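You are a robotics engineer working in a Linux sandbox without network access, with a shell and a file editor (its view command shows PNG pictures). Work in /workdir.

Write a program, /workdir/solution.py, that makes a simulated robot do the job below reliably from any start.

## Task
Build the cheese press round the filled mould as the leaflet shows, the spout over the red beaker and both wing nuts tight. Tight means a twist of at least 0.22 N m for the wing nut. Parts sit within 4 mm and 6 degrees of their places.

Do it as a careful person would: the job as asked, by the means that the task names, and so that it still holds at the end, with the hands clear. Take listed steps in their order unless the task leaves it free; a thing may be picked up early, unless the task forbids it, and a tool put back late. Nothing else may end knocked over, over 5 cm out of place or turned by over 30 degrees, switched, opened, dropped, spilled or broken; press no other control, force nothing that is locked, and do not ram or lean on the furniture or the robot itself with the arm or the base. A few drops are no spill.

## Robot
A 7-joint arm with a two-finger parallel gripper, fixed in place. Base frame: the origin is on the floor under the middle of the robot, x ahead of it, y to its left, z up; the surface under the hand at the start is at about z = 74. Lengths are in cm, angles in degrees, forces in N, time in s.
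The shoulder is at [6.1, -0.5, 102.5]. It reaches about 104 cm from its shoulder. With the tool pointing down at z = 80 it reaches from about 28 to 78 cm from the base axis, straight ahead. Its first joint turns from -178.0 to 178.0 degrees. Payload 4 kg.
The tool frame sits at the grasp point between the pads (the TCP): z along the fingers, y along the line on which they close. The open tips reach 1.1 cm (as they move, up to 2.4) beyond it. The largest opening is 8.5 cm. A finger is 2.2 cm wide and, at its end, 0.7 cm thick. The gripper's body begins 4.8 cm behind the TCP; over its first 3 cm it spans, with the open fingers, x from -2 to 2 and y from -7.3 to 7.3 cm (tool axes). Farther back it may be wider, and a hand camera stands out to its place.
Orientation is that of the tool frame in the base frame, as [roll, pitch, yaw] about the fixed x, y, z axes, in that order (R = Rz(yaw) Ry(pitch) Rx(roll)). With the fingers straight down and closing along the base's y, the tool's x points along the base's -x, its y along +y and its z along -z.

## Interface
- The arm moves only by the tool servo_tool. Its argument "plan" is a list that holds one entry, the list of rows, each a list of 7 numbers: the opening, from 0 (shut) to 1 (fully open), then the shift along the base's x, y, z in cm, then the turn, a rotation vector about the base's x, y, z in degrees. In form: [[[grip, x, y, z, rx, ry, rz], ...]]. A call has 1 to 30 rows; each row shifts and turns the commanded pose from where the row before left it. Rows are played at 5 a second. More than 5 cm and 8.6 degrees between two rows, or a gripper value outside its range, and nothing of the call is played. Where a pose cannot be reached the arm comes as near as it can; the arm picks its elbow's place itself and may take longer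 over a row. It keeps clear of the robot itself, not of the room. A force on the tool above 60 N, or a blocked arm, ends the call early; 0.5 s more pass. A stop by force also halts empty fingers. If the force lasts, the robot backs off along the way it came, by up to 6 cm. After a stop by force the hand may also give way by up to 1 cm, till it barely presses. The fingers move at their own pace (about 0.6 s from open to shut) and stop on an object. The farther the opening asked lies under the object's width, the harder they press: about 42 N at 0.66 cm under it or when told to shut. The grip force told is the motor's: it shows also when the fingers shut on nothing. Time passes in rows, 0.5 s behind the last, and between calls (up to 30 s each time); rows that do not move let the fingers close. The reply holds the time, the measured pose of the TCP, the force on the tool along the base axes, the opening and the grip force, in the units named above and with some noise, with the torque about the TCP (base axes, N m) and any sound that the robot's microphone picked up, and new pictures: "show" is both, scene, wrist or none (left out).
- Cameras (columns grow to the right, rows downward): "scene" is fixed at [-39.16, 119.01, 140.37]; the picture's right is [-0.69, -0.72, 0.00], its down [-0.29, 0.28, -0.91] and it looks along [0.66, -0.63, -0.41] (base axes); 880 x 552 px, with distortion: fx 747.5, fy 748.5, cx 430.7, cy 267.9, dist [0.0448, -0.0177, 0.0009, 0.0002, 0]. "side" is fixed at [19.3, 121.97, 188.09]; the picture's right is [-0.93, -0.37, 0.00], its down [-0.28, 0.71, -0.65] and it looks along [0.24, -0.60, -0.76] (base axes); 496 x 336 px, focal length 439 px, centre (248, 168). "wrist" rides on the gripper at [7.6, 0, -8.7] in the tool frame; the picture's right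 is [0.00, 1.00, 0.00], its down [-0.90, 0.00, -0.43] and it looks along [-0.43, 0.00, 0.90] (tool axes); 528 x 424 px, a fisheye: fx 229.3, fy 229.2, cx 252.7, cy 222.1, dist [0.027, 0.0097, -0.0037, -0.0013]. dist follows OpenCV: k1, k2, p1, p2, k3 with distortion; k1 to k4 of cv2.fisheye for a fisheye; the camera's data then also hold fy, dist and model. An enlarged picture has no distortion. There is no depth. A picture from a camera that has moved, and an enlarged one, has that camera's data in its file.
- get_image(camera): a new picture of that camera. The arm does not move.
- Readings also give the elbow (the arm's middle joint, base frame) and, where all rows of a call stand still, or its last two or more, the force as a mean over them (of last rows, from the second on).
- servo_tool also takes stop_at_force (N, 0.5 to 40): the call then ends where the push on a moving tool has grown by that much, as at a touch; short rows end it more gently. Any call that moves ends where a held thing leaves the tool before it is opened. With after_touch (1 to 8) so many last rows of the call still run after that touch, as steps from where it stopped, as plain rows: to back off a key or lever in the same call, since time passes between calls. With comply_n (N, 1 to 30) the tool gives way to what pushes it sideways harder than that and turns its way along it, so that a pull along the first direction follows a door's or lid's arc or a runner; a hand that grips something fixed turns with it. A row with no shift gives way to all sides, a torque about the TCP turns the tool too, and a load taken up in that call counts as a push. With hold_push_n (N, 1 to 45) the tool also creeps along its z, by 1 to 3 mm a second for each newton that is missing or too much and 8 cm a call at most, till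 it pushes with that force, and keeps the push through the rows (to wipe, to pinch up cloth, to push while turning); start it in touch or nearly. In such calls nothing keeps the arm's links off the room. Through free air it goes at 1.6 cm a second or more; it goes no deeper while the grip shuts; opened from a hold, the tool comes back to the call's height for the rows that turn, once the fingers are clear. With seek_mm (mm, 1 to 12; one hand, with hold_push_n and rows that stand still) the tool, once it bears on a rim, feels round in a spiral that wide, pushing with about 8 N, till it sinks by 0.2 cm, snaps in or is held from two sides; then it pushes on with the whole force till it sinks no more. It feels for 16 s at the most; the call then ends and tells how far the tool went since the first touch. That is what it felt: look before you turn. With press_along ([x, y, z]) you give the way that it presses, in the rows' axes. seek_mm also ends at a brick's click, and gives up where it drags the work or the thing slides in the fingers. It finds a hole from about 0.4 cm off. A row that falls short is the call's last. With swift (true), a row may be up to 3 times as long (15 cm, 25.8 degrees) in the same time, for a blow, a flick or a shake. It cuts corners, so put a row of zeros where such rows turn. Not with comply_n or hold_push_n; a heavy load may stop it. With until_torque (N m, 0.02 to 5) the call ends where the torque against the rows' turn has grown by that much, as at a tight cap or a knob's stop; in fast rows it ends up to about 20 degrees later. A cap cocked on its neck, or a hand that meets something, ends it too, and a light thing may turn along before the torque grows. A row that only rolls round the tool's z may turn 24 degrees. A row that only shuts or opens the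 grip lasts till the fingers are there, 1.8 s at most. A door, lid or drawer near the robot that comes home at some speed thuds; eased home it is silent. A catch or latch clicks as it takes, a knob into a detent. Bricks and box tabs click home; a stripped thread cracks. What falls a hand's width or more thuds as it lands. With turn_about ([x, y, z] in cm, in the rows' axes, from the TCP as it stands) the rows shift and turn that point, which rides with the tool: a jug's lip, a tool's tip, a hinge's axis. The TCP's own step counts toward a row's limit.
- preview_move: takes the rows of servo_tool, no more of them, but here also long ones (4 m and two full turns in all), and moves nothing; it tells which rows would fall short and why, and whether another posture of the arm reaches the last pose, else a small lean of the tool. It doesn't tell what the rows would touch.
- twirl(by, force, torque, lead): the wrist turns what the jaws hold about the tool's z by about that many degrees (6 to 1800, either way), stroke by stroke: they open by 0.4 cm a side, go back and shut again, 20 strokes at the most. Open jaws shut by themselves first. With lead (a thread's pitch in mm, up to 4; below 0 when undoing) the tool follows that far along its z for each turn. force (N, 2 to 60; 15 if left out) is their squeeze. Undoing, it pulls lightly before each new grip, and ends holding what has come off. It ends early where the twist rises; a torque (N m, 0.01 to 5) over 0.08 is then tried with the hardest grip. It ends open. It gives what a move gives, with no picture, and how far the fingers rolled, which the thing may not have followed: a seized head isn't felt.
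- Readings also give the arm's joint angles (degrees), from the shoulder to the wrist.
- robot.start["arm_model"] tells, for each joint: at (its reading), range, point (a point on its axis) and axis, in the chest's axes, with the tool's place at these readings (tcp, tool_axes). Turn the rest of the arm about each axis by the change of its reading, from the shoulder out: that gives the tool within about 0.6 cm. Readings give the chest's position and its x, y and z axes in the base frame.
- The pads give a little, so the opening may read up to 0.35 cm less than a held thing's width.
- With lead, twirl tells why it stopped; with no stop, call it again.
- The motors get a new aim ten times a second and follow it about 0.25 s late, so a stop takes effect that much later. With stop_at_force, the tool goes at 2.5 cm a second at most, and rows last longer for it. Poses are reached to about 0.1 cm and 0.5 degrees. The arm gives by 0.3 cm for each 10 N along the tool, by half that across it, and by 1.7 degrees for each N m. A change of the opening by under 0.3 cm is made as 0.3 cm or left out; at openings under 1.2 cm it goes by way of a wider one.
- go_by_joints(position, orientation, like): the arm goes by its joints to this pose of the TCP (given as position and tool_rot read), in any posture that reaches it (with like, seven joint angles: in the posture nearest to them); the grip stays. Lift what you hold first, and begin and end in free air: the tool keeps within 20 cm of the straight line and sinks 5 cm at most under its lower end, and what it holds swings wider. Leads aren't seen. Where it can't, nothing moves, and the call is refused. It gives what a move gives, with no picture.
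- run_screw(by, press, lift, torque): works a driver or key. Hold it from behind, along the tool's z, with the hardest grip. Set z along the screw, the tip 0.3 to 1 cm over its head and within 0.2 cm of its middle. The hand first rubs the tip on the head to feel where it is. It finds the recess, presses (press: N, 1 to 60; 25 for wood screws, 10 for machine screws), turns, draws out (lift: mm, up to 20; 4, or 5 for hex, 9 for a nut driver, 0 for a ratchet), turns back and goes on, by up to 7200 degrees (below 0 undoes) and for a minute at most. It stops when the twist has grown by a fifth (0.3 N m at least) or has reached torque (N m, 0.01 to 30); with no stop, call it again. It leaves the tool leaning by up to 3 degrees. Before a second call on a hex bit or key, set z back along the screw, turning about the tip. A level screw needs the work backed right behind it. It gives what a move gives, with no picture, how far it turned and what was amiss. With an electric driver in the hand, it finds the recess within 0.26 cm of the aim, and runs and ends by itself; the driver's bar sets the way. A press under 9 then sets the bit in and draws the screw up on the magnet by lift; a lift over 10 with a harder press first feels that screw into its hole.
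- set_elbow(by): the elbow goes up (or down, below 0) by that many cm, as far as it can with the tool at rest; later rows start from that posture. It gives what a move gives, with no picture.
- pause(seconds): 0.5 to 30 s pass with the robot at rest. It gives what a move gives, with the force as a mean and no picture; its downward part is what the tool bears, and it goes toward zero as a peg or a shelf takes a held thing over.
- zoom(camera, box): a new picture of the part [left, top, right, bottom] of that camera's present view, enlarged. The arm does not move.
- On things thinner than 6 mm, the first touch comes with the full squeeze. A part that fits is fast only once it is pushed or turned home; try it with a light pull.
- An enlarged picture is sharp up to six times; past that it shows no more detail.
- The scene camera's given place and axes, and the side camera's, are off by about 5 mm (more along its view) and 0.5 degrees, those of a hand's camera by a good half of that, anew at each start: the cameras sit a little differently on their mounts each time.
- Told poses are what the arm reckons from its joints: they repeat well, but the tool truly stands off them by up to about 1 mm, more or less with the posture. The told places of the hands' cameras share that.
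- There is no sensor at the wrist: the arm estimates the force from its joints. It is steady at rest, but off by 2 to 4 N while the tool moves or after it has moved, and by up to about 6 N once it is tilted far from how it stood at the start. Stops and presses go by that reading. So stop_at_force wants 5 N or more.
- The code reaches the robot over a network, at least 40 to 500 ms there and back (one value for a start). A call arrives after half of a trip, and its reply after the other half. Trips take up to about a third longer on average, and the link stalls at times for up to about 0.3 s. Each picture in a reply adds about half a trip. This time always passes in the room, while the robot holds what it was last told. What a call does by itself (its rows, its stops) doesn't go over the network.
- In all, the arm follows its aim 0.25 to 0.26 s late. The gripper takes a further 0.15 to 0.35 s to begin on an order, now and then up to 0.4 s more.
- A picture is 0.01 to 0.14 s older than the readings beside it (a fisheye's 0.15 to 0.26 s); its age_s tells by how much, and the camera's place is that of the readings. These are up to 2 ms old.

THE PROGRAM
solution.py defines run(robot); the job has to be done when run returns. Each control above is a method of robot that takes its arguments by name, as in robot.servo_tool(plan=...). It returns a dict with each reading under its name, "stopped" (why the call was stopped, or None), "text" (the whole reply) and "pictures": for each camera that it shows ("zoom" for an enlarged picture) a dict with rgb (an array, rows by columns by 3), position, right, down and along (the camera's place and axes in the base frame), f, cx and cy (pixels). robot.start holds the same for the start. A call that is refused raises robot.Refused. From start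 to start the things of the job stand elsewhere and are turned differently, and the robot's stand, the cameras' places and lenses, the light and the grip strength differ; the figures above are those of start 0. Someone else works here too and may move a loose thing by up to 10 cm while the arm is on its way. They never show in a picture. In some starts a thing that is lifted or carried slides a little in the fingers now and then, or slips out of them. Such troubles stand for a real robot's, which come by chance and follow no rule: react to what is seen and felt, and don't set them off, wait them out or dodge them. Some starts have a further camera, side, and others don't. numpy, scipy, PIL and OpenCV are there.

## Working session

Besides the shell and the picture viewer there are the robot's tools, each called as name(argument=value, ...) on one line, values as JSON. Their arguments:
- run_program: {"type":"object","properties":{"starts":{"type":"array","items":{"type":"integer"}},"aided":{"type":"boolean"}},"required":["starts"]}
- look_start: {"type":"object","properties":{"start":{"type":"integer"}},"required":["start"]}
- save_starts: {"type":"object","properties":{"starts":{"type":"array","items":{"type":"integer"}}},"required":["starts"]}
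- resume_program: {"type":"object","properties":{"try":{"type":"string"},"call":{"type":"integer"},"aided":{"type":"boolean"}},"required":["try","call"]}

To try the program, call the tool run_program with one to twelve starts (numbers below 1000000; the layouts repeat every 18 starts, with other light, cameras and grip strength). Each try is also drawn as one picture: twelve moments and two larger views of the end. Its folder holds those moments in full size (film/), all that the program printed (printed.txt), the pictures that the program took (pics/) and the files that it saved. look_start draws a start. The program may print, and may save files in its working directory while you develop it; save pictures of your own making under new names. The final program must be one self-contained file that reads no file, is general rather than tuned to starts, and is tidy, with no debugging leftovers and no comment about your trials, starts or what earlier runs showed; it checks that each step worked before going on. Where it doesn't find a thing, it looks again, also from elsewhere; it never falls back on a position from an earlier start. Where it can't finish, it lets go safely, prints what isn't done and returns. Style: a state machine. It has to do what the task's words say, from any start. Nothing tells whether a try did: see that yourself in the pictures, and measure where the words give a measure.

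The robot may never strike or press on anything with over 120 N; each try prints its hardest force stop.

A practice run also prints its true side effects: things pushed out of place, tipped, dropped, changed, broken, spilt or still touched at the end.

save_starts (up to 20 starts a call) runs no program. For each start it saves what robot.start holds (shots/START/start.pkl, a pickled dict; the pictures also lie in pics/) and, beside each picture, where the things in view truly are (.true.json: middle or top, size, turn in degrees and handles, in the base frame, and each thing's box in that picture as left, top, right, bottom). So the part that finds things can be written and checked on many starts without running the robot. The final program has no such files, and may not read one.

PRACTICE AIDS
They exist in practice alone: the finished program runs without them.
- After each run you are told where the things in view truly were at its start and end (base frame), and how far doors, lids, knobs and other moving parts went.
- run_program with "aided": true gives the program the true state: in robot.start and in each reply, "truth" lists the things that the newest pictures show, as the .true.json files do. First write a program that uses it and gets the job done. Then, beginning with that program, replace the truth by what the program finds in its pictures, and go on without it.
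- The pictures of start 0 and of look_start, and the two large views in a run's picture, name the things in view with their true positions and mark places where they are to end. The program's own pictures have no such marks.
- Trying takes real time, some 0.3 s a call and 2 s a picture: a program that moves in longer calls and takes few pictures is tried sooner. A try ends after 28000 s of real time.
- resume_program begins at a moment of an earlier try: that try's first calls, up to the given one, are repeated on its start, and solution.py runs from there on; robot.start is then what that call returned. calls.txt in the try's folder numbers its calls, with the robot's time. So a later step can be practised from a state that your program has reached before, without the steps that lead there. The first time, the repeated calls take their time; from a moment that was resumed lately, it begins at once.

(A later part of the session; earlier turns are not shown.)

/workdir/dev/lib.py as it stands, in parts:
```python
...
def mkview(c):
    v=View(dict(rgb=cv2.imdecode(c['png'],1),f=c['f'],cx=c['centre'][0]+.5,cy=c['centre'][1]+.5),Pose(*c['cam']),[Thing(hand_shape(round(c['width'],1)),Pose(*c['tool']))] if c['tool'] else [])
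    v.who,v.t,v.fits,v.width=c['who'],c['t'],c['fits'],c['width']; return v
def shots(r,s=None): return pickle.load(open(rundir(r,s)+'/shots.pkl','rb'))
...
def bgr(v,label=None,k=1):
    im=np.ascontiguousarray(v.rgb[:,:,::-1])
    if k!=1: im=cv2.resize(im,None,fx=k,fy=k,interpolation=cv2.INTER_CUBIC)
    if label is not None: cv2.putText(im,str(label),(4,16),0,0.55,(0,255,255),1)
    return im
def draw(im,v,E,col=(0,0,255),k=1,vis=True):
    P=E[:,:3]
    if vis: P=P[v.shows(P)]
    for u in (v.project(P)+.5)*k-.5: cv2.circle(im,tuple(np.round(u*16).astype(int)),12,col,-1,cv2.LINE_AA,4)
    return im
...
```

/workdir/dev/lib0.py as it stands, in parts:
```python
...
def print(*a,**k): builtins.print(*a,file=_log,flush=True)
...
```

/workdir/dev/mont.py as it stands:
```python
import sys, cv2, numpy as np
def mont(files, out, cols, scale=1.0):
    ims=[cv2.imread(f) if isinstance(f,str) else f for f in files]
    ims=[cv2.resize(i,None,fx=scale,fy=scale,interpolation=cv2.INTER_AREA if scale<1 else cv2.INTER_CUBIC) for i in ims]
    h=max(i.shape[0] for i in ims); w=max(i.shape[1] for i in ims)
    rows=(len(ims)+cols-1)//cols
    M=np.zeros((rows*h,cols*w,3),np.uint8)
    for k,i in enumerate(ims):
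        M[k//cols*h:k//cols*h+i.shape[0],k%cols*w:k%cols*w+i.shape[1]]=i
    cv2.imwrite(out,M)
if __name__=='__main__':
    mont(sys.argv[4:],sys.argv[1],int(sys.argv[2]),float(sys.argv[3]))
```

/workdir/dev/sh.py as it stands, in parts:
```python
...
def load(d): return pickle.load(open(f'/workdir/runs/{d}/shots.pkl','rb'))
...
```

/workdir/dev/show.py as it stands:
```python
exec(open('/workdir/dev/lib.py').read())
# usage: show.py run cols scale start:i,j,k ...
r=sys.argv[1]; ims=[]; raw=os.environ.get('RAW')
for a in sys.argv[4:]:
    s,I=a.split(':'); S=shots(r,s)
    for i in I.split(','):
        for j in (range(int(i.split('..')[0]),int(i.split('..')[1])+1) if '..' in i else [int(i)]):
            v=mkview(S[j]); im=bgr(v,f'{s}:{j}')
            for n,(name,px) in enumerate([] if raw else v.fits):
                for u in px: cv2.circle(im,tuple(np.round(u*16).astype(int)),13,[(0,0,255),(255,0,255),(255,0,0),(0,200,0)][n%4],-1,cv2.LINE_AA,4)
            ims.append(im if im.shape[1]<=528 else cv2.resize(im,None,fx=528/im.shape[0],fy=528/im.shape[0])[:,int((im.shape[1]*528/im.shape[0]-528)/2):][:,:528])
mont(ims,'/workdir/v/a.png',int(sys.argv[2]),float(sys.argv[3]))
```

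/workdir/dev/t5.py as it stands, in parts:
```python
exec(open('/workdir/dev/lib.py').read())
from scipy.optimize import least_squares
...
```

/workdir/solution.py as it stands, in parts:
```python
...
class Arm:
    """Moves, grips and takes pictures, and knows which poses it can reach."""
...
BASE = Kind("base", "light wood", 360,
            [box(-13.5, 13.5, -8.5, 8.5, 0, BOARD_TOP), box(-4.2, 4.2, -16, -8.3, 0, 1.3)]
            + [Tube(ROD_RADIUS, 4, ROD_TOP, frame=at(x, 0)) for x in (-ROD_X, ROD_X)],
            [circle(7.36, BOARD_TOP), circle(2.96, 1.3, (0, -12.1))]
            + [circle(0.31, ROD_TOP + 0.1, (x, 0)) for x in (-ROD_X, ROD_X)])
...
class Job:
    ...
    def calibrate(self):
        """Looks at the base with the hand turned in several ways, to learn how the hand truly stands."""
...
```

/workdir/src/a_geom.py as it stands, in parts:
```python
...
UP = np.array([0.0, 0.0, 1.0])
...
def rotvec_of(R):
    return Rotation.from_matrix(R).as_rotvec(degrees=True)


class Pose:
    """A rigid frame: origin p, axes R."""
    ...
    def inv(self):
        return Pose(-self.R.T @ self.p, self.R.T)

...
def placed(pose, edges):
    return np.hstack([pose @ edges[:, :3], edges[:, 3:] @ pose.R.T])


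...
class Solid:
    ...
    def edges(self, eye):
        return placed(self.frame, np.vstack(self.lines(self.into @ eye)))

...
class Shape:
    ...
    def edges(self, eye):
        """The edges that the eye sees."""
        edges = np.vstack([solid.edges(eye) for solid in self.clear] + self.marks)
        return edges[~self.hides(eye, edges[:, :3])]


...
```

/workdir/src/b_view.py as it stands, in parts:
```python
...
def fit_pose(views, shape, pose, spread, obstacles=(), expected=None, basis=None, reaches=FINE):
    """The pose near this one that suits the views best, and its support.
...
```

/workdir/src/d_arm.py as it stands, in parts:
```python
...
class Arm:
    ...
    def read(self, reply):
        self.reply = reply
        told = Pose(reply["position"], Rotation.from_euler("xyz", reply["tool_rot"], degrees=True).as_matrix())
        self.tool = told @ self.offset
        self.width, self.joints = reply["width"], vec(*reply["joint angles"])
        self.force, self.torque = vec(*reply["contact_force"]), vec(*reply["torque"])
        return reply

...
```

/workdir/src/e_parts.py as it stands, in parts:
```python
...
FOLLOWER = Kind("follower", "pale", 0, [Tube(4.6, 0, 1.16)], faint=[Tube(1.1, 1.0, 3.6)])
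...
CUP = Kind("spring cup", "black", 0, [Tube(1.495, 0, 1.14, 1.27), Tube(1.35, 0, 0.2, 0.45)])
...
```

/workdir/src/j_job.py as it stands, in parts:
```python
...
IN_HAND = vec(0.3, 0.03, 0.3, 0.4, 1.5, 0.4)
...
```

```bash
cd /workdir; grep -c "def adjust\|def calibrate_tool\|def measure_mouth\|def calibrate(" solution.py; ls runs | tail -4
```

```text
4
010_start13
010_start2
010_start4
010_start7
```

run_program(starts=[13,2,4,7])

```text
start 13: the program ran to its end; ended at 341 s after 224 calls; force stops 0; side effects: cp cup1 is still touched; picture: runs/011_start13/film.png
truly, at the start (base frame, cm): cheese press base middle [60.6, 14.9, 85.6], turned -92.0 degrees; whey beaker middle [61.5, 57.8, 75.8], turned 20.0 degrees; whey pan middle [62.5, 41.9, 75.1], turned -99.0 degrees; draining plate middle [44.2, 62.9, 76.1], turned -72.0 degrees; filled cheese mould middle [43.2, 45.3, 77.3], turned -110.0 degrees; cheese follower middle [73.7, -32.2, 75.8], turned -170.0 degrees; pusher block middle [41.9, 16.1, 75.7], turned -169.0 degrees; pressure bar middle [58.0, -3.7, 74.9], turned 1.0 degrees; top bar middle [50.1, -12.0, 74.8], turned -5.0 degrees; gauge rod middle [54.2, -21.1, 79.4], turned -93.0 degrees; spring cup middle [39.0, 4.4, 74.6], turned -92.0 degrees; press spring middle [64.2, -23.7, 75.8], turned 165.0 degrees; thick washer middle [39.7, -20.2, 74.4], turned -10.0 degrees; spring cup middle [77.3, -5.0, 74.6], turned -159.0 degrees; press spring middle [54.6, -32.8, 75.8], turned 68.0 degrees; thick washer middle [48.1, -37.5, 74.4], turned 10.0 degrees
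truly, at the end (base frame, cm): cheese press base middle [60.6, 14.8, 85.6], turned -92.0 degrees; whey beaker middle [52.2, 15.0, 76.7], turned -14.0 degrees; whey pan middle [62.7, 14.7, 79.4], turned -91.0 degrees; draining plate middle [64.6, 14.5, 80.8], turned 89.0 degrees; filled cheese mould middle [64.5, 14.4, 82.7], turned -143.0 degrees; cheese follower middle [64.5, 14.3, 85.4], turned -127.0 degrees; pusher block middle [64.5, 14.3, 86.5], turned -171.0 degrees; pressure bar middle [64.4, 14.7, 89.1], turned 88.0 degrees; top bar middle [50.1, -12.0, 74.8], turned -5.0 degrees; gauge rod middle [54.2, -21.1, 79.4], turned -93.0 degrees; spring cup middle [39.0, 4.4, 74.6], turned -92.0 degrees; press spring middle [64.2, -23.7, 75.8], turned 165.0 degrees; thick washer middle [39.7, -20.2, 74.4], turned -10.0 degrees; spring cup middle [62.7, 23.2, 100.3], turned -132.0 degrees; press spring middle [54.6, -32.8, 75.8], turned 68.0 degrees; thick washer middle [48.1, -37.5, 74.4], turned 10.0 degrees

start 2: the program ran to its end; ended at 452 s after 307 calls; force stops 0; side effects: none; picture: runs/011_start2/film.png
truly, at the start (base frame, cm): cheese press base middle [68.6, 19.6, 85.6], turned -173.0 degrees; whey beaker middle [67.9, 67.8, 75.8], turned 55.0 degrees; whey pan middle [72.5, 50.1, 75.1], turned -64.0 degrees; draining plate middle [48.8, 64.2, 76.1], turned -135.0 degrees; filled cheese mould middle [49.9, 43.3, 77.3], turned -32.0 degrees; cheese follower middle [88.3, -12.4, 75.8], turned 0.0 degrees; pusher block middle [48.1, 6.9, 75.7], turned 90.0 degrees; pressure bar middle [59.8, 0.4, 74.9], turned 0.0 degrees; top bar middle [59.0, -5.5, 74.8], turned -1.0 degrees; gauge rod middle [58.5, -17.8, 79.4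], turned -93.0 degrees; spring cup middle [72.8, -29.2, 74.6], turned 165.0 degrees; press spring middle [41.1, -5.0, 75.8], turned -86.0 degrees; thick washer middle [57.5, -11.6, 74.4], turned -42.0 degrees; spring cup middle [77.2, -12.7, 74.6], turned 158.0 degrees; press spring middle [48.3, -13.3, 75.8], turned -48.0 degrees; thick washer middle [50.2, -21.3, 74.4], turned 138.0 degrees
truly, at the end (base frame, cm): cheese press base middle [68.6, 19.6, 85.6], turned -173.0 degrees; whey beaker middle [67.6, 28.0, 76.7], turned -58.0 degrees; whey pan middle [68.7, 17.5, 79.4], turned -172.0 degrees; draining plate middle [68.8, 15.7, 80.8], turned -173.0 degrees; filled cheese mould middle [68.7, 15.6, 82.7], turned -55.0 degrees; cheese follower middle [68.7, 15.5, 85.4], turned 50.0 degrees; pusher block middle [68.8, 15.5, 86.5], turned 99.0 degrees; pressure bar middle [69.0, 15.8, 89.3], turned 7.0 degrees; top bar middle [66.7, -1.0, 74.8], turned -1.0 degrees; gauge rod middle [58.5, -17.8, 79.4], turned -93.0 degrees; spring cup middle [59.0, 14.7, 90.0], turned -138.0 degrees; press spring middle [58.9, 14.7, 91.5], turned -45.0 degrees; thick washer middle [57.5, -11.6, 74.4], turned -42.0 degrees; spring cup middle [78.9, 17.0, 91.5], turned 179.0 degrees; press spring middle [78.7, 16.9, 93.0], turned -53.0 degrees; thick washer middle [50.2, -21.3, 74.4], turned 138.0 degrees

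start 4: the program ran to its end; ended at 250 s after 199 calls; force stops 0; side effects: cp bar is still touched; picture: runs/011_start4/film.png
truly, at the start (base frame, cm): cheese press base middle [58.7, 24.5, 85.6], turned -88.0 degrees; whey beaker middle [67.4, 71.5, 75.8], turned 54.0 degrees; whey pan middle [68.1, 53.4, 75.1], turned 132.0 degrees; draining plate middle [45.5, 69.2, 76.1], turned 40.0 degrees; filled cheese mould middle [43.1, 49.5, 77.3], turned -87.0 degrees; cheese follower middle [71.8, -17.4, 75.8], turned 171.0 degrees; pusher block middle [40.6, 24.3, 75.7], turned -121.0 degrees; pressure bar middle [56.1, 6.6, 74.9], turned 1.0 degrees; top bar middle [62.2, -1.9, 74.8], turned -4.0 degrees; gauge rod middle [53.4, -14.3, 79.4], turned -77.0 degrees; spring cup middle [38.1, -13.9, 74.6], turned 160.0 degrees; press spring middle [63.6, -8.1, 75.8], turned -50.0 degrees; thick washer middle [48.1, -26.1, 74.4], turned 155.0 degrees; spring cup middle [62.6, -29.2, 74.6], turned -167.0 degrees; press spring middle [41.2, -22.8, 75.8], turned 147.0 degrees; thick washer middle [37.2, 12.1, 74.4], turned 71.0 degrees
truly, at the end (base frame, cm): cheese press base middle [58.7, 24.5, 85.6], turned -88.0 degrees; whey beaker middle [50.3, 24.2, 76.7], turned 10.0 degrees; whey pan middle [60.6, 24.7, 79.4], turned -88.0 degrees; draining plate middle [62.2, 24.7, 80.8], turned -88.0 degrees; filled cheese mould middle [62.1, 24.6, 82.7], turned -116.0 degrees; cheese follower middle [62.2, 24.6, 85.4], turned -157.0 degrees; pusher block middle [62.3, 24.6, 86.5], turned -140.0 degrees; pressure bar middle [52.1, 15.3, 100.2], turned 70.0 degrees; top bar middle [62.2, -1.9, 74.8], turned -4.0 degrees; gauge rod middle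 [53.4, -14.3, 79.4], turned -77.0 degrees; spring cup middle [38.1, -13.9, 74.6], turned 160.0 degrees; press spring middle [63.6, -8.1, 75.8], turned -50.0 degrees; thick washer middle [48.1, -26.1, 74.4], turned 155.0 degrees; spring cup middle [62.6, -29.2, 74.6], turned -167.0 degrees; press spring middle [41.2, -22.8, 75.8], turned 147.0 degrees; thick washer middle [37.2, 12.1, 74.4], turned 71.0 degrees

start 7: the program ran to its end; ended at 753 s after 403 calls; force stops 0; side effects: none; picture: runs/011_start7/film.png
truly, at the start (base frame, cm): cheese press base middle [62.9, 19.5, 85.6], turned -92.0 degrees; whey beaker middle [70.8, 59.9, 75.8], turned 3.0 degrees; whey pan middle [65.4, 43.8, 75.1], turned -90.0 degrees; draining plate middle [54.5, 66.6, 76.1], turned 71.0 degrees; filled cheese mould middle [47.8, 44.2, 77.3], turned 52.0 degrees; cheese follower middle [71.7, -25.1, 75.8], turned -63.0 degrees; pusher block middle [45.1, 27.9, 75.7], turned 118.0 degrees; pressure bar middle [59.9, -0.3, 74.9], turned 1.0 degrees; top bar middle [62.0, -7.7, 74.8], turned 2.0 degrees; gauge rod middle [59.3, -16.1, 79.4], turned -113.0 degrees; spring cup middle [41.4, 1.1, 74.6], turned 39.0 degrees; press spring middle [44.4, -12.9, 75.8], turned -43.0 degrees; thick washer middle [52.6, -15.9, 74.4], turned -78.0 degrees; spring cup middle [84.8, 2.9, 74.6], turned 38.0 degrees; press spring middle [50.4, -27.7, 75.8], turned -152.0 degrees; thick washer middle [39.3, -18.2, 74.4], turned 166.0 degrees
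truly, at the end (base frame, cm): cheese press base middle [62.9, 19.5, 85.6], turned -92.0 degrees; whey beaker middle [54.4, 19.8, 76.7], turned -33.0 degrees; whey pan middle [64.8, 19.4, 79.4], turned -93.0 degrees; draining plate middle [66.3, 19.4, 80.8], turned 87.0 degrees; filled cheese mould middle [66.2, 19.4, 82.7], turned 33.0 degrees; cheese follower middle [66.3, 19.5, 85.4], turned -35.0 degrees; pusher block middle [66.4, 19.5, 86.5], turned 102.0 degrees; pressure bar middle [66.6, 19.4, 89.1], turned 88.0 degrees; top bar middle [66.6, 19.5, 94.7], turned 88.0 degrees; gauge rod middle [59.3, -16.1, 79.4], turned -113.0 degrees; spring cup middle [66.3, 9.4, 90.5], turned 91.0 degrees; press spring middle [66.2, 9.5, 92.0], turned -49.0 degrees; thick washer middle [67.0, 29.5, 95.9], turned -36.0 degrees; spring cup middle [67.0, 29.4, 90.6], turned 73.0 degrees; press spring middle [67.0, 29.3, 92.1], turned -84.0 degrees; thick washer middle [66.3, 9.5, 95.8], turned 172.0 degrees
```

```bash
cd /workdir
grep -a "offset" runs/011_start*/log.txt | cut -c1-150; for s in 13 2 4; do echo "--- $s"; grep -av "^  File\|^    [a-z~]\|^$\|fit measure_held" runs/011_start$s/log.txt | tail -7 | cut -c1-220; done; echo; grep -a "  q \|==" runs/011_start4/log.txt | cut -c1-110
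```

```text
runs/011_start13/log.txt:[65]   offset 6 [-0.15 -0.83  0.96] [ 0.06 -0.02 -0.06] base [64.34 14.67 73.98] -91.73
runs/011_start2/log.txt:[49]   offset 6 [ 0.45 -0.29  0.97] [ 0.09  0.08 -0.19] base [68.94 15.79 73.92] -173.15
runs/011_start4/log.txt:[40]   offset 6 [0.84 0.1  1.14] [ 0.05 -0.01  0.14] base [62.32 24.72 73.93] -87.91
runs/011_start7/log.txt:[68]   offset 6 [ 0.98 -0.12  1.31] [-0.02  0.23  0.08] base [66.48 19.38 73.94] -92.16
--- 13
[340]      q [ 44  28  38  83 -29  53  28] [21 26  0 82 -4 48  9] 2
[340] SETBACK the spring cup is not in the fingers as it was
[340] Traceback (most recent call last):
         ~~~~^^^^^^^
    Job(robot).run()
<run_path>.Setback: the spring cup is not in the fingers as it was
[340] cpu 22.6
--- 2
[452]   fit approach top bar #104 sup 0.22 [59.86 -5.49 74.  ] yaw -1.21 lean 0.0
[452] SETBACK the top bar is not where it was
[452] Traceback (most recent call last):
         ~~~~^^^^^^^
    Job(robot).run()
<run_path>.Setback: the top bar is not where it was
[452] cpu 29.45
--- 4
[250]   STOP None ['out of reach, approached as far as the arm can: row 15 (row 15: joint 6, 7 at its end (1 is at the shoulder); short by 3.0 cm and 7.0 degrees)'] [ -23.7   75.8 -128.7   88.9 -105.3 -117.4  175.4]
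[250] SETBACK the arm was stopped on its way: out of reach
[250] Traceback (most recent call last):
         ~~~~^^^^^^^
    Job(robot).run()
<run_path>.Setback: the arm was stopped on its way: out of reach
[250] cpu 18.31

[26]      q [ 18   8  -6 115   3  12  -3] [ 24   8   0 115  -1  12   1] 1
[29]      q [ 62  30  35  79  13  67 -77] [ 40  27   0  78  32  73 -91] 1
[31]      q [  45   40   39   55  -14   95 -110] [  28   37    0   54    8   95 -124] 1
[35]      q [29 33 11 61 -6 87  4] [24 33  0 61  0 87  0] 1
[38]      q [ -1  28 -12  78 -26  70  87] [  7  27   0  78 -31  73  91] 1
[40]      q [ 12  38 -16  53   1  95 119] [ 19  37   0  54  -8  95 124] 1
[40] == beaker cost 2.0 tilt 50 az 45->2 [-0.63  0.    3.23]
[46]      q [ 57  76  23  38 -30  20   8] [ 51  76   0  37  13  19 -16] 2
[60]      q [ 86  51  31 132 -48 -29 -19] [ 63  47   0 131 -62 -49   2] 2
[61]      q [ 70  50  28 134 -32 -37 -23] [ 50  47   0 133 -48 -50   0] 1
[70] == pan cost 1.9 tilt 18 az -32->107 [-1.38  6.93  3.36]
[76]      q [ 56  74  49  30 -30  79 -68] [ 47  71   0  29  18  77 -81] 2
[92]      q [ 12  68  -2  32 -17  81  97] [ 12  68   0  32 -19  81  97] 3
[93]      q [ 14  64  -2  41 -16  76  96] [ 15  64   0  41 -18  76  97] 1
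[102] == draining plate cost 5.4 tilt 50 az 130->2 [6.1  0.97 4.11]
[109]      q [ 36  74 -22  43 -32  66 102] [ 43  72   0  44 -54  72 108] 3
[123]      q [ 13  57 -56 114 -65 -75  49] [ 49  41   0 116 -69 -36  30] 3
[128]      q [ 43  42  -1 109 -70 -33  37] [ 44  43   0 109 -70 -33  37] 1
[138] == mould cost 0.0 tilt 2 az 59->32 [4.85 0.04 7.02]
[143]      q [  35   61  -55   65 -132  -73  154] [58 50  0 66  0 62  1] 2
[158]      q [   5   52  -49   67 -142  -75  162] [26 43  0 68  0 67  6] 2
[159]      q [   8   56  -48   64 -140  -74  160] [28 47  0 65  0 65  3] 2
[168] == follower cost 0.0 tilt 18 az -14->17 [-0.39  0.    4.15]
[175]      q [ -38   59  -48   75 -125  -49  146] [-15  50   0  75  -1  37   2] 2
[191]      q [  -6   40  -52   95 -130  -49  132] [ 26  29   0  96   4  36 -12] 3
[195]      q [  13   36  -20   86 -158  -43  156] [ 25  35   0  86   3  41 -10] 1
[204] == pusher cost 0.0 tilt 18 az 33->17 [-0.29  0.    3.35]
[208]      q [  26   29  -13  129 -123   -9  121] [ 36  28   0 129  10   5 -12] 2
[220]      q [   3   34  -35   95 -145  -43  144] [ 26  30   0  95   4  37 -12] 2
[221]      q [   5   41  -36   83 -144  -49  147] [ 25  36   0  84   4  43 -10] 1
[232] == pressure bar cost 3.2 tilt 10 az 1->92 [-4.24  0.    3.13]
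[237]      q [ -10   37  -28  112 -142  -30  138] [  9  33   0 112   3  24 -10] 2
```

```bash
cd /workdir; sed -n '/== pressure/,$p' runs/011_start2/log.txt | grep -av "  q \|fit measure_held\|fit approach\|grip" | cut -c1-120 | head -32; echo; sed -n '/== beaker/,/== pressure/p' runs/011_start13/log.txt | grep -a "held d\|mouth\|release\|measure_base\|==" | cut -c1-110 | head -40
```

```text
[250] == pressure bar cost 2.1 tilt 10 az -0->7 [-0.24  0.    3.13]
[261]   feel short 0.0 off mm [ 0.02 -0.59 -0.15] F [-1.1  1.1  2.4]
[264]     held d [-0.02 -0.01  0.25] [-0.02  1.11 -0.07]
[268]     held d [ 0.01 -0.01  0.24] [-0.02  0.86 -0.05]
[268]   fit measure_base base #77 sup 0.91 [68.96 15.81 73.93] yaw -173.21 lean 0.0
[268]   fit measure_mouth mouth #78 sup 0.93 [0. 0. 0.] yaw 0.00 lean 0.0
[277]   feel short 0.0 off mm [ 0.62  0.3  -0.53] F [0.1 1.1 1.5]
[285]   feel short 1.42 off mm [ 0.53  0.1  14.17] F [-1.7  0.7  2.2]
[285]   HEIGHT pressure bar 14.12 dz -0.08
[289]   fit release pressure bar #79 sup 0.83 [68.88 15.72 88.12] yaw 6.73 lean 0.1
[289] == spring cup cost 0.1 tilt 34 az -16->7 [-0.7   0.    2.76]
[300]   feel short 0.0 off mm [-0.53  0.15  0.02] F [-1.1  1.3  0.9]
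[302]     held d [ 0.04 -0.04  0.09] [-0.08  0.17 -0.09]
[308]     held d [-0.05 -0.01  0.12] [ 0.02  2.23 -0.07]
[308]   fit measure_base base #83 sup 0.86 [68.97 15.73 73.92] yaw -173.24 lean 0.0
[308]   fit measure_mouth mouth #84 sup 0.89 [-0.01  0.05 -0.  ] yaw 0.00 lean 0.0
[316]   feel short 0.0 off mm [1.06 0.49 1.86] F [1.8 1.1 1.5]
[323]   feel short 0.0 off mm [1.66 0.18 7.56] F [-1.2  0.8  9.9]
[323]   HEIGHT spring cup 15.27 dz -0.73
[327]   fit release spring cup #85 sup 0.36 [78.93 16.92 89.85] yaw 8.53 lean 0.1
[327] == spring cup cost 0.2 tilt 26 az -31->22 [-0.6  0.   2.8]
[339]   feel short 0.0 off mm [ 0.34  0.22 -0.52] F [-3.   1.3  1.6]
[342]     held d [ 0.06 -0.03  0.18] [-0.12 -0.32 -0.11]
[348]     held d [ 0.11 -0.02  0.14] [ 0.03 -0.72  0.03]
[348]   fit measure_base base #89 sup 0.86 [69.03 15.79 73.93] yaw -173.07 lean 0.0
[348]   fit measure_mouth mouth #90 sup 1.00 [-0.08  0.02  0.  ] yaw 0.00 lean 0.0
[356]   feel short 0.0 off mm [0.42 0.53 1.17] F [-0.1  3.   2.1]
[365]   feel short 0.96 off mm [0.62 0.63 9.57] F [-1.5  1.9  1.3]
[365]   HEIGHT spring cup 15.46 dz -0.54
[368]   fit release spring cup #91 sup 0.96 [59.06 14.59 89.88] yaw 21.76 lean 0.1
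[368] == spring cost 0.0 tilt 34 az 12->7 [-0.7   0.    3.93]
[384]   feel short 0.0 off mm [0.13 0.32 0.92] F [-1.2 -0.1  0.4]

[65] == beaker cost 0.1 tilt 26 az 48->13 [-0.34  0.    3.38]
[80]     held d [ 0.08 -0.   -0.08] [ 0.25  0.35 -0.08]
[86]     held d [ 0.09 -0.01 -0.08] [ 0.12  0.19 -0.11]
[86]   fit measure_base base #49 sup 0.88 [64.35 14.65 74.  ] yaw -91.69 lean 0.0
[86]   fit measure_mouth mouth #50 sup 0.66 [-0.06  0.02 -0.  ] yaw 0.00 lean 0.0
[97]   fit release beaker #51 sup 0.98 [52.23 14.9  74.88] yaw 13.27 lean 0.5
[97] == pan cost 0.6 tilt 18 az 51->58 [-3.13 -6.33  3.36]
[114]     held d [ 0.13 -0.1  -0.09] [ 0.01  0.03 -0.09]
[120]     held d [ 0.18 -0.09 -0.08] [-0.04 -0.31  0.08]
[120]   fit measure_base base #55 sup 0.99 [64.37 14.68 74.  ] yaw -91.68 lean 0.0
[120]   fit measure_mouth mouth #56 sup 1.00 [ 0.01  0.01 -0.  ] yaw 0.00 lean 0.0
[130]   fit release pan #57 sup 0.82 [64.42 14.58 78.28] yaw -91.69 lean 0.1
[130] == draining plate cost 3.9 tilt -22 az -71->88 [5.66 0.   4.25]
[147]   fit measure_held draining plate #59 sup 0.85 [44.19 62.78 77.97] yaw 108.27 lean 0.6
[147]   fit measure_held draining plate #59 sup 0.87 [44.19 62.79 77.97] yaw 108.47 lean 0.7
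[147]     held d [-0.07 -0.1   0.13] [-0.35 -0.05  0.07]
[155]   fit measure_held draining plate #60 sup 0.84 [61.75 14.74 81.71] yaw -91.64 lean 0.1
[155]   fit measure_held draining plate #60 sup 0.85 [61.76 14.74 81.71] yaw -91.83 lean 0.1
[155]     held d [-0.06 -0.09  0.12] [-0.39 -0.14 -0.08]
[155]   fit measure_base base #61 sup 0.87 [64.34 14.64 73.98] yaw -91.75 lean 0.0
[155]   fit measure_mouth mouth #62 sup 0.67 [0.09 0.01 0.  ] yaw -0.00 lean 0.0
[169]   fit release draining plate #63 sup 0.76 [64.56 14.64 78.62] yaw -91.31 lean 0.5
[169] == mould cost 0.0 tilt 2 az 60->28 [4.85 0.04 7.02]
[185]     held d [ 0.04 -0.08  0.01] [-0.01 -0.32 -0.01]
[190]     held d [ 0.05 -0.14  0.03] [-0.37 -0.31  0.01]
[190]   fit measure_base base #67 sup 0.91 [64.34 14.64 73.99] yaw -91.71 lean 0.0
[190]   fit measure_mouth mouth #68 sup 0.77 [ 0.2  -0.04 -0.  ] yaw -0.00 lean 0.0
[202]   fit release mould #69 sup 0.92 [64.6  14.45 79.34] yaw 118.25 lean 0.2
[202] == follower cost 0.0 tilt 18 az -29->13 [-0.39  0.    4.15]
[220]     held d [-0.08 -0.05 -0.  ] [-0.82 -0.57 -0.31]
[226]     held d [-0.14 -0.09 -0.19] [-0.68  1.53 -0.29]
[226]   fit measure_base base #73 sup 0.99 [64.33 14.65 73.99] yaw -91.72 lean 0.0
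[226]   fit measure_mouth mouth #74 sup 1.00 [ 0.25 -0.22  0.  ] yaw -0.00 lean 0.0
[241]   fit release follower #75 sup 0.77 [64.64 14.19 83.67] yaw 13.30 lean 0.5
[241] == pusher cost 0.0 tilt 18 az 17->13 [-0.29  0.    3.35]
[256]     held d [-0.17 -0.07  0.15] [-0.38  0.41 -0.14]
[260]     held d [ 0.01 -0.04 -0.01] [-0.36 -1.21 -0.22]
[260]   fit measure_base base #79 sup 0.98 [64.32 14.64 73.99] yaw -91.71 lean 0.0
[260]   fit measure_mouth mouth #80 sup 1.00 [ 0.21 -0.29 -0.01] yaw -0.00 lean 0.0
[275]   fit release pusher #81 sup 0.96 [64.49 14.17 84.68] yaw 13.27 lean 0.2
```

```bash
cd /workdir; grep -a "measure_held spring cup" runs/011_start13/log.txt | cut -c1-120; python3 dev/show.py 11 4 0.72 13:56,60,62,63,66,68,69,72,74,75,89,90; python3 - <<'E'
import pickle
m=pickle.load(open('/workdir/shots/0/start.pkl','rb'))['arm_model']; print(m['range'])
E
```

```text
[334]   fit measure_held spring cup #89 sup 0.29 [77.28 -5.07 78.05] yaw -0.31 lean 0.1
[334]   fit measure_held spring cup #89 sup 0.42 [77.06 -5.07 76.52] yaw -0.30 lean 2.3
[340]   fit measure_held spring cup #90 sup 0.21 [62.41 23.28 98.98] yaw 28.17 lean 2.1
[340]   fit measure_held spring cup #90 sup 0.33 [62.38 23.23 98.96] yaw 28.18 lean 3.9
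[[-175.0, 175.0], [-126.0, 126.0], [-175.0, 175.0], [2.0, 145.0], [-175.0, 175.0], [-117.0, 117.0], [-175.0, 175.0]]
```

View /workdir/v/a.png

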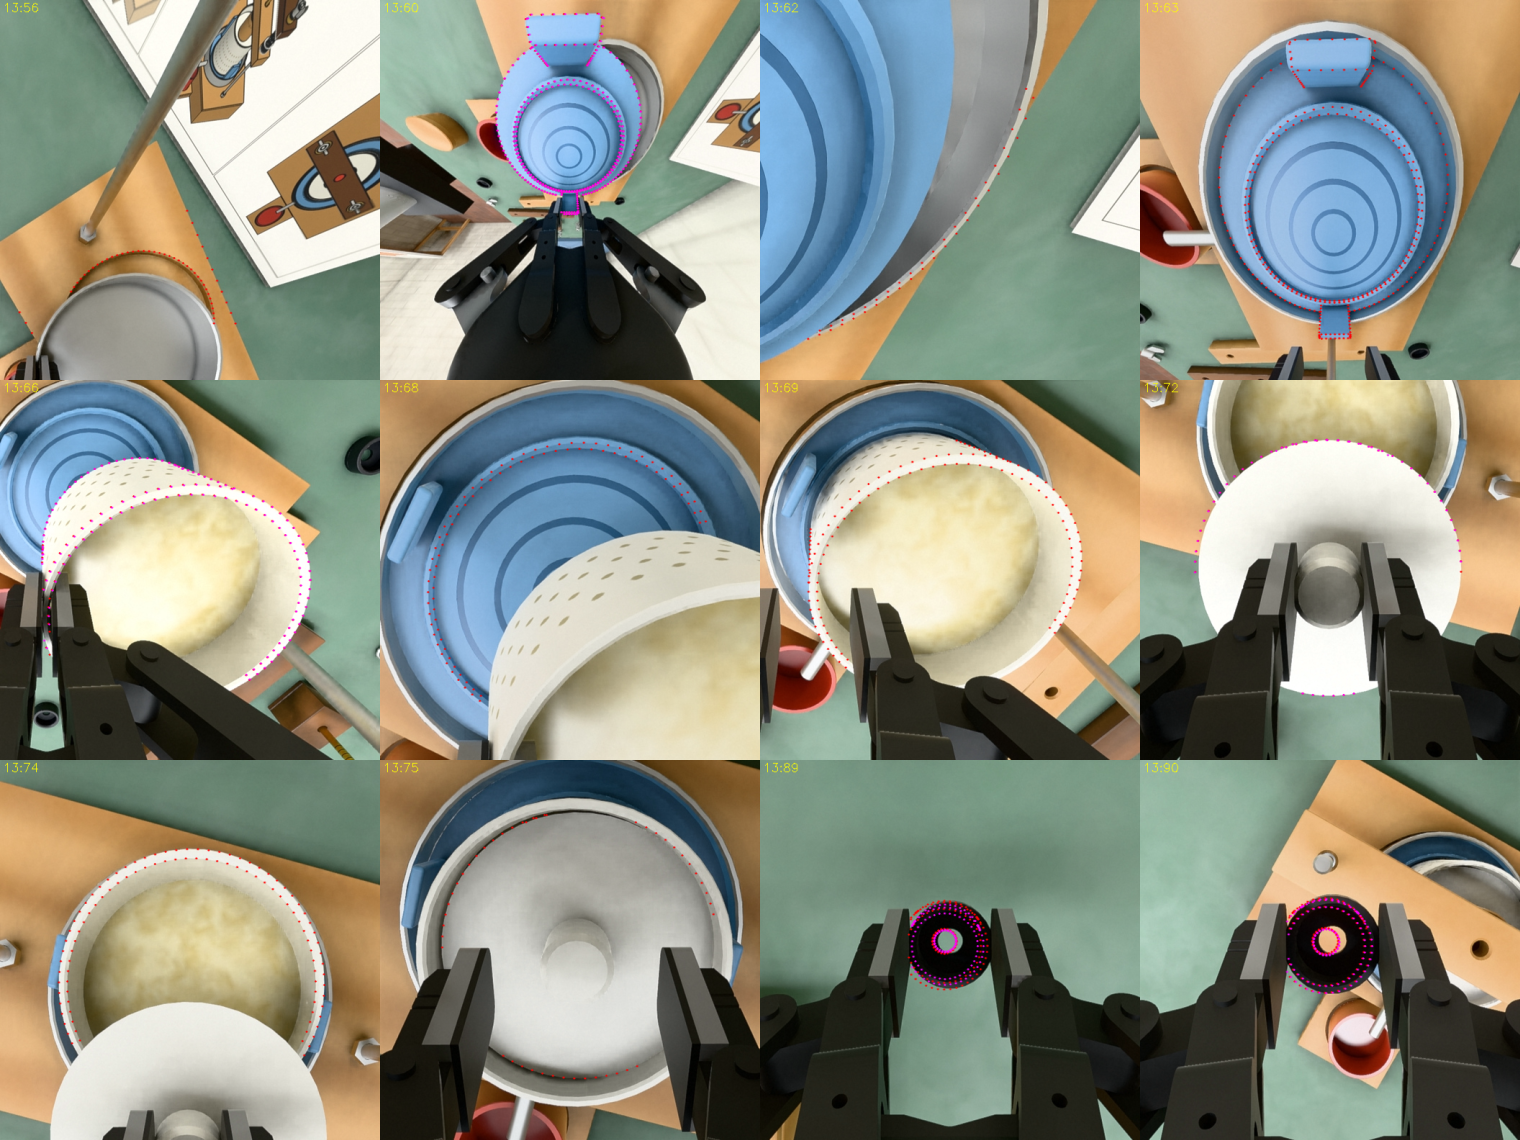

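```bash
cd /workdir; cat > dev/t6.py <<'E'
exec(open('/workdir/dev/lib.py').read())
S=shots(11,13); ims=[]
for i,k,tilt in ((71,FOLLOWER,18),(72,FOLLOWER,18),(89,CUP,34),(90,CUP,34)):
    v=mkview(S[i]); tool=v.hand[0].pose
    h=[h for h in k.holds if abs(np.degrees(np.arcsin(h.tool.R[2,0]))-tilt)<1][0]
    e=tool@h.tool.inv(); basis=Pose(tool@(1.5*UP),tool.R)
    for sp in (IN_HAND,IN_HAND*[1,10,1,1,1,1]):
        p,su=fit_pose([v],k,e,sp,expected=e,basis=basis)
        d=tool.inv()@p@h.tool; print(i,su,d.p,rotvec_of(d.R))
    ims.append(draw(bgr(v,i),v,placed(e,k.edges(e.inv()@v.camera.p))))
    print('  cam',(tool.inv()@v.camera).p, v.width)
mont(ims,'/workdir/v/a.png',4,.75)
E
python3 dev/t6.py; sed -n '/== spring cup/,$p' runs/011_start13/log.txt | head -8 | cut -c1-130;  sed -n '/== follower/,$p' runs/011_start13/log.txt | head -13 | cut -c1-130
```

```text
71 1.0 [-0.08  0.   -0.  ] [-0.15 -0.58 -0.05]
71 1.0 [-0.08  0.01 -0.  ] [-0.1  -0.58 -0.03]
  cam [ 7.49  0.03 -8.94] 2.21
72 1.0 [-0.09  0.01 -0.  ] [-0.11 -0.56 -0.04]
72 1.0 [-0.09  0.01 -0.  ] [-0.06 -0.56 -0.02]
  cam [ 7.49  0.03 -8.94] 2.21
89 0.7841726618705036 [-0.08 -0.    0.12] [0.   3.98 0.  ]
89 0.7841726618705036 [-0.08 -0.    0.12] [0.   3.98 0.  ]
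  cam [ 7.49  0.03 -8.94] 2.96
90 0.9640287769784173 [-0.09  0.    0.08] [0.02 4.75 0.01]
90 0.9640287769784173 [-0.09  0.    0.08] [0.02 4.72 0.01]
  cam [ 7.49  0.03 -8.94] 2.96
[317] == spring cup cost 0.1 tilt 26 az -0->28 [-0.6  0.   2.8]
[324]      q [ 11  54  30  78 -50  34  40] [-5 52  0 77 -5 26  9] 2
[324]   fit approach spring cup #88 sup 0.96 [77.33 -5.06 74.04] yaw -0.27 lean 0.0
[330]   feel short 0.0 off mm [ 0.28 -0.27 -0.77] F [0.6 0.1 0.7]
[332]   grip 2.0 2.96 35.6
[334]   fit measure_held spring cup #89 sup 0.29 [77.28 -5.07 78.05] yaw -0.31 lean 0.1
[334]   fit measure_held spring cup #89 sup 0.42 [77.06 -5.07 76.52] yaw -0.30 lean 2.3
[334]     held d [-1.02 -0.21  1.21] [0.05 1.92 0.05]
[202] == follower cost 0.0 tilt 18 az -29->13 [-0.39  0.    4.15]
[210]      q [ -8  64  46  55 -48  58  19] [-25  60   0  53   2  49  -5] 2
[210]   fit approach follower #70 sup 0.90 [ 73.71 -32.34  74.04] yaw -28.85 lean 0.0
[216]   feel short 0.0 off mm [-0.33 -1.   -0.62] F [-1.2  1.6  0.7]
[218]   grip 1.2 2.21 38.0
[220]   fit measure_held follower #71 sup 1.00 [ 73.59 -32.52  78.01] yaw -29.00 lean 0.5
[220]   fit measure_held follower #71 sup 1.00 [ 73.59 -32.52  78.  ] yaw -29.00 lean 0.5
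[220]     held d [-0.08 -0.05 -0.  ] [-0.82 -0.57 -0.31]
[226]      q [ 40  32  40 100 -36  41  30] [14 28  0 99 -2 34  1] 3
[226]   fit measure_held follower #72 sup 0.70 [59.53 13.37 87.44] yaw 13.41 lean 2.4
[226]   fit measure_held follower #72 sup 0.71 [59.53 13.38 87.46] yaw 13.40 lean 2.8
[226]     held d [-0.14 -0.09 -0.19] [-0.68  1.53 -0.29]
[226]   fit measure_base base #73 sup 0.99 [64.33 14.65 73.99] yaw -91.72 lean 0.0
```

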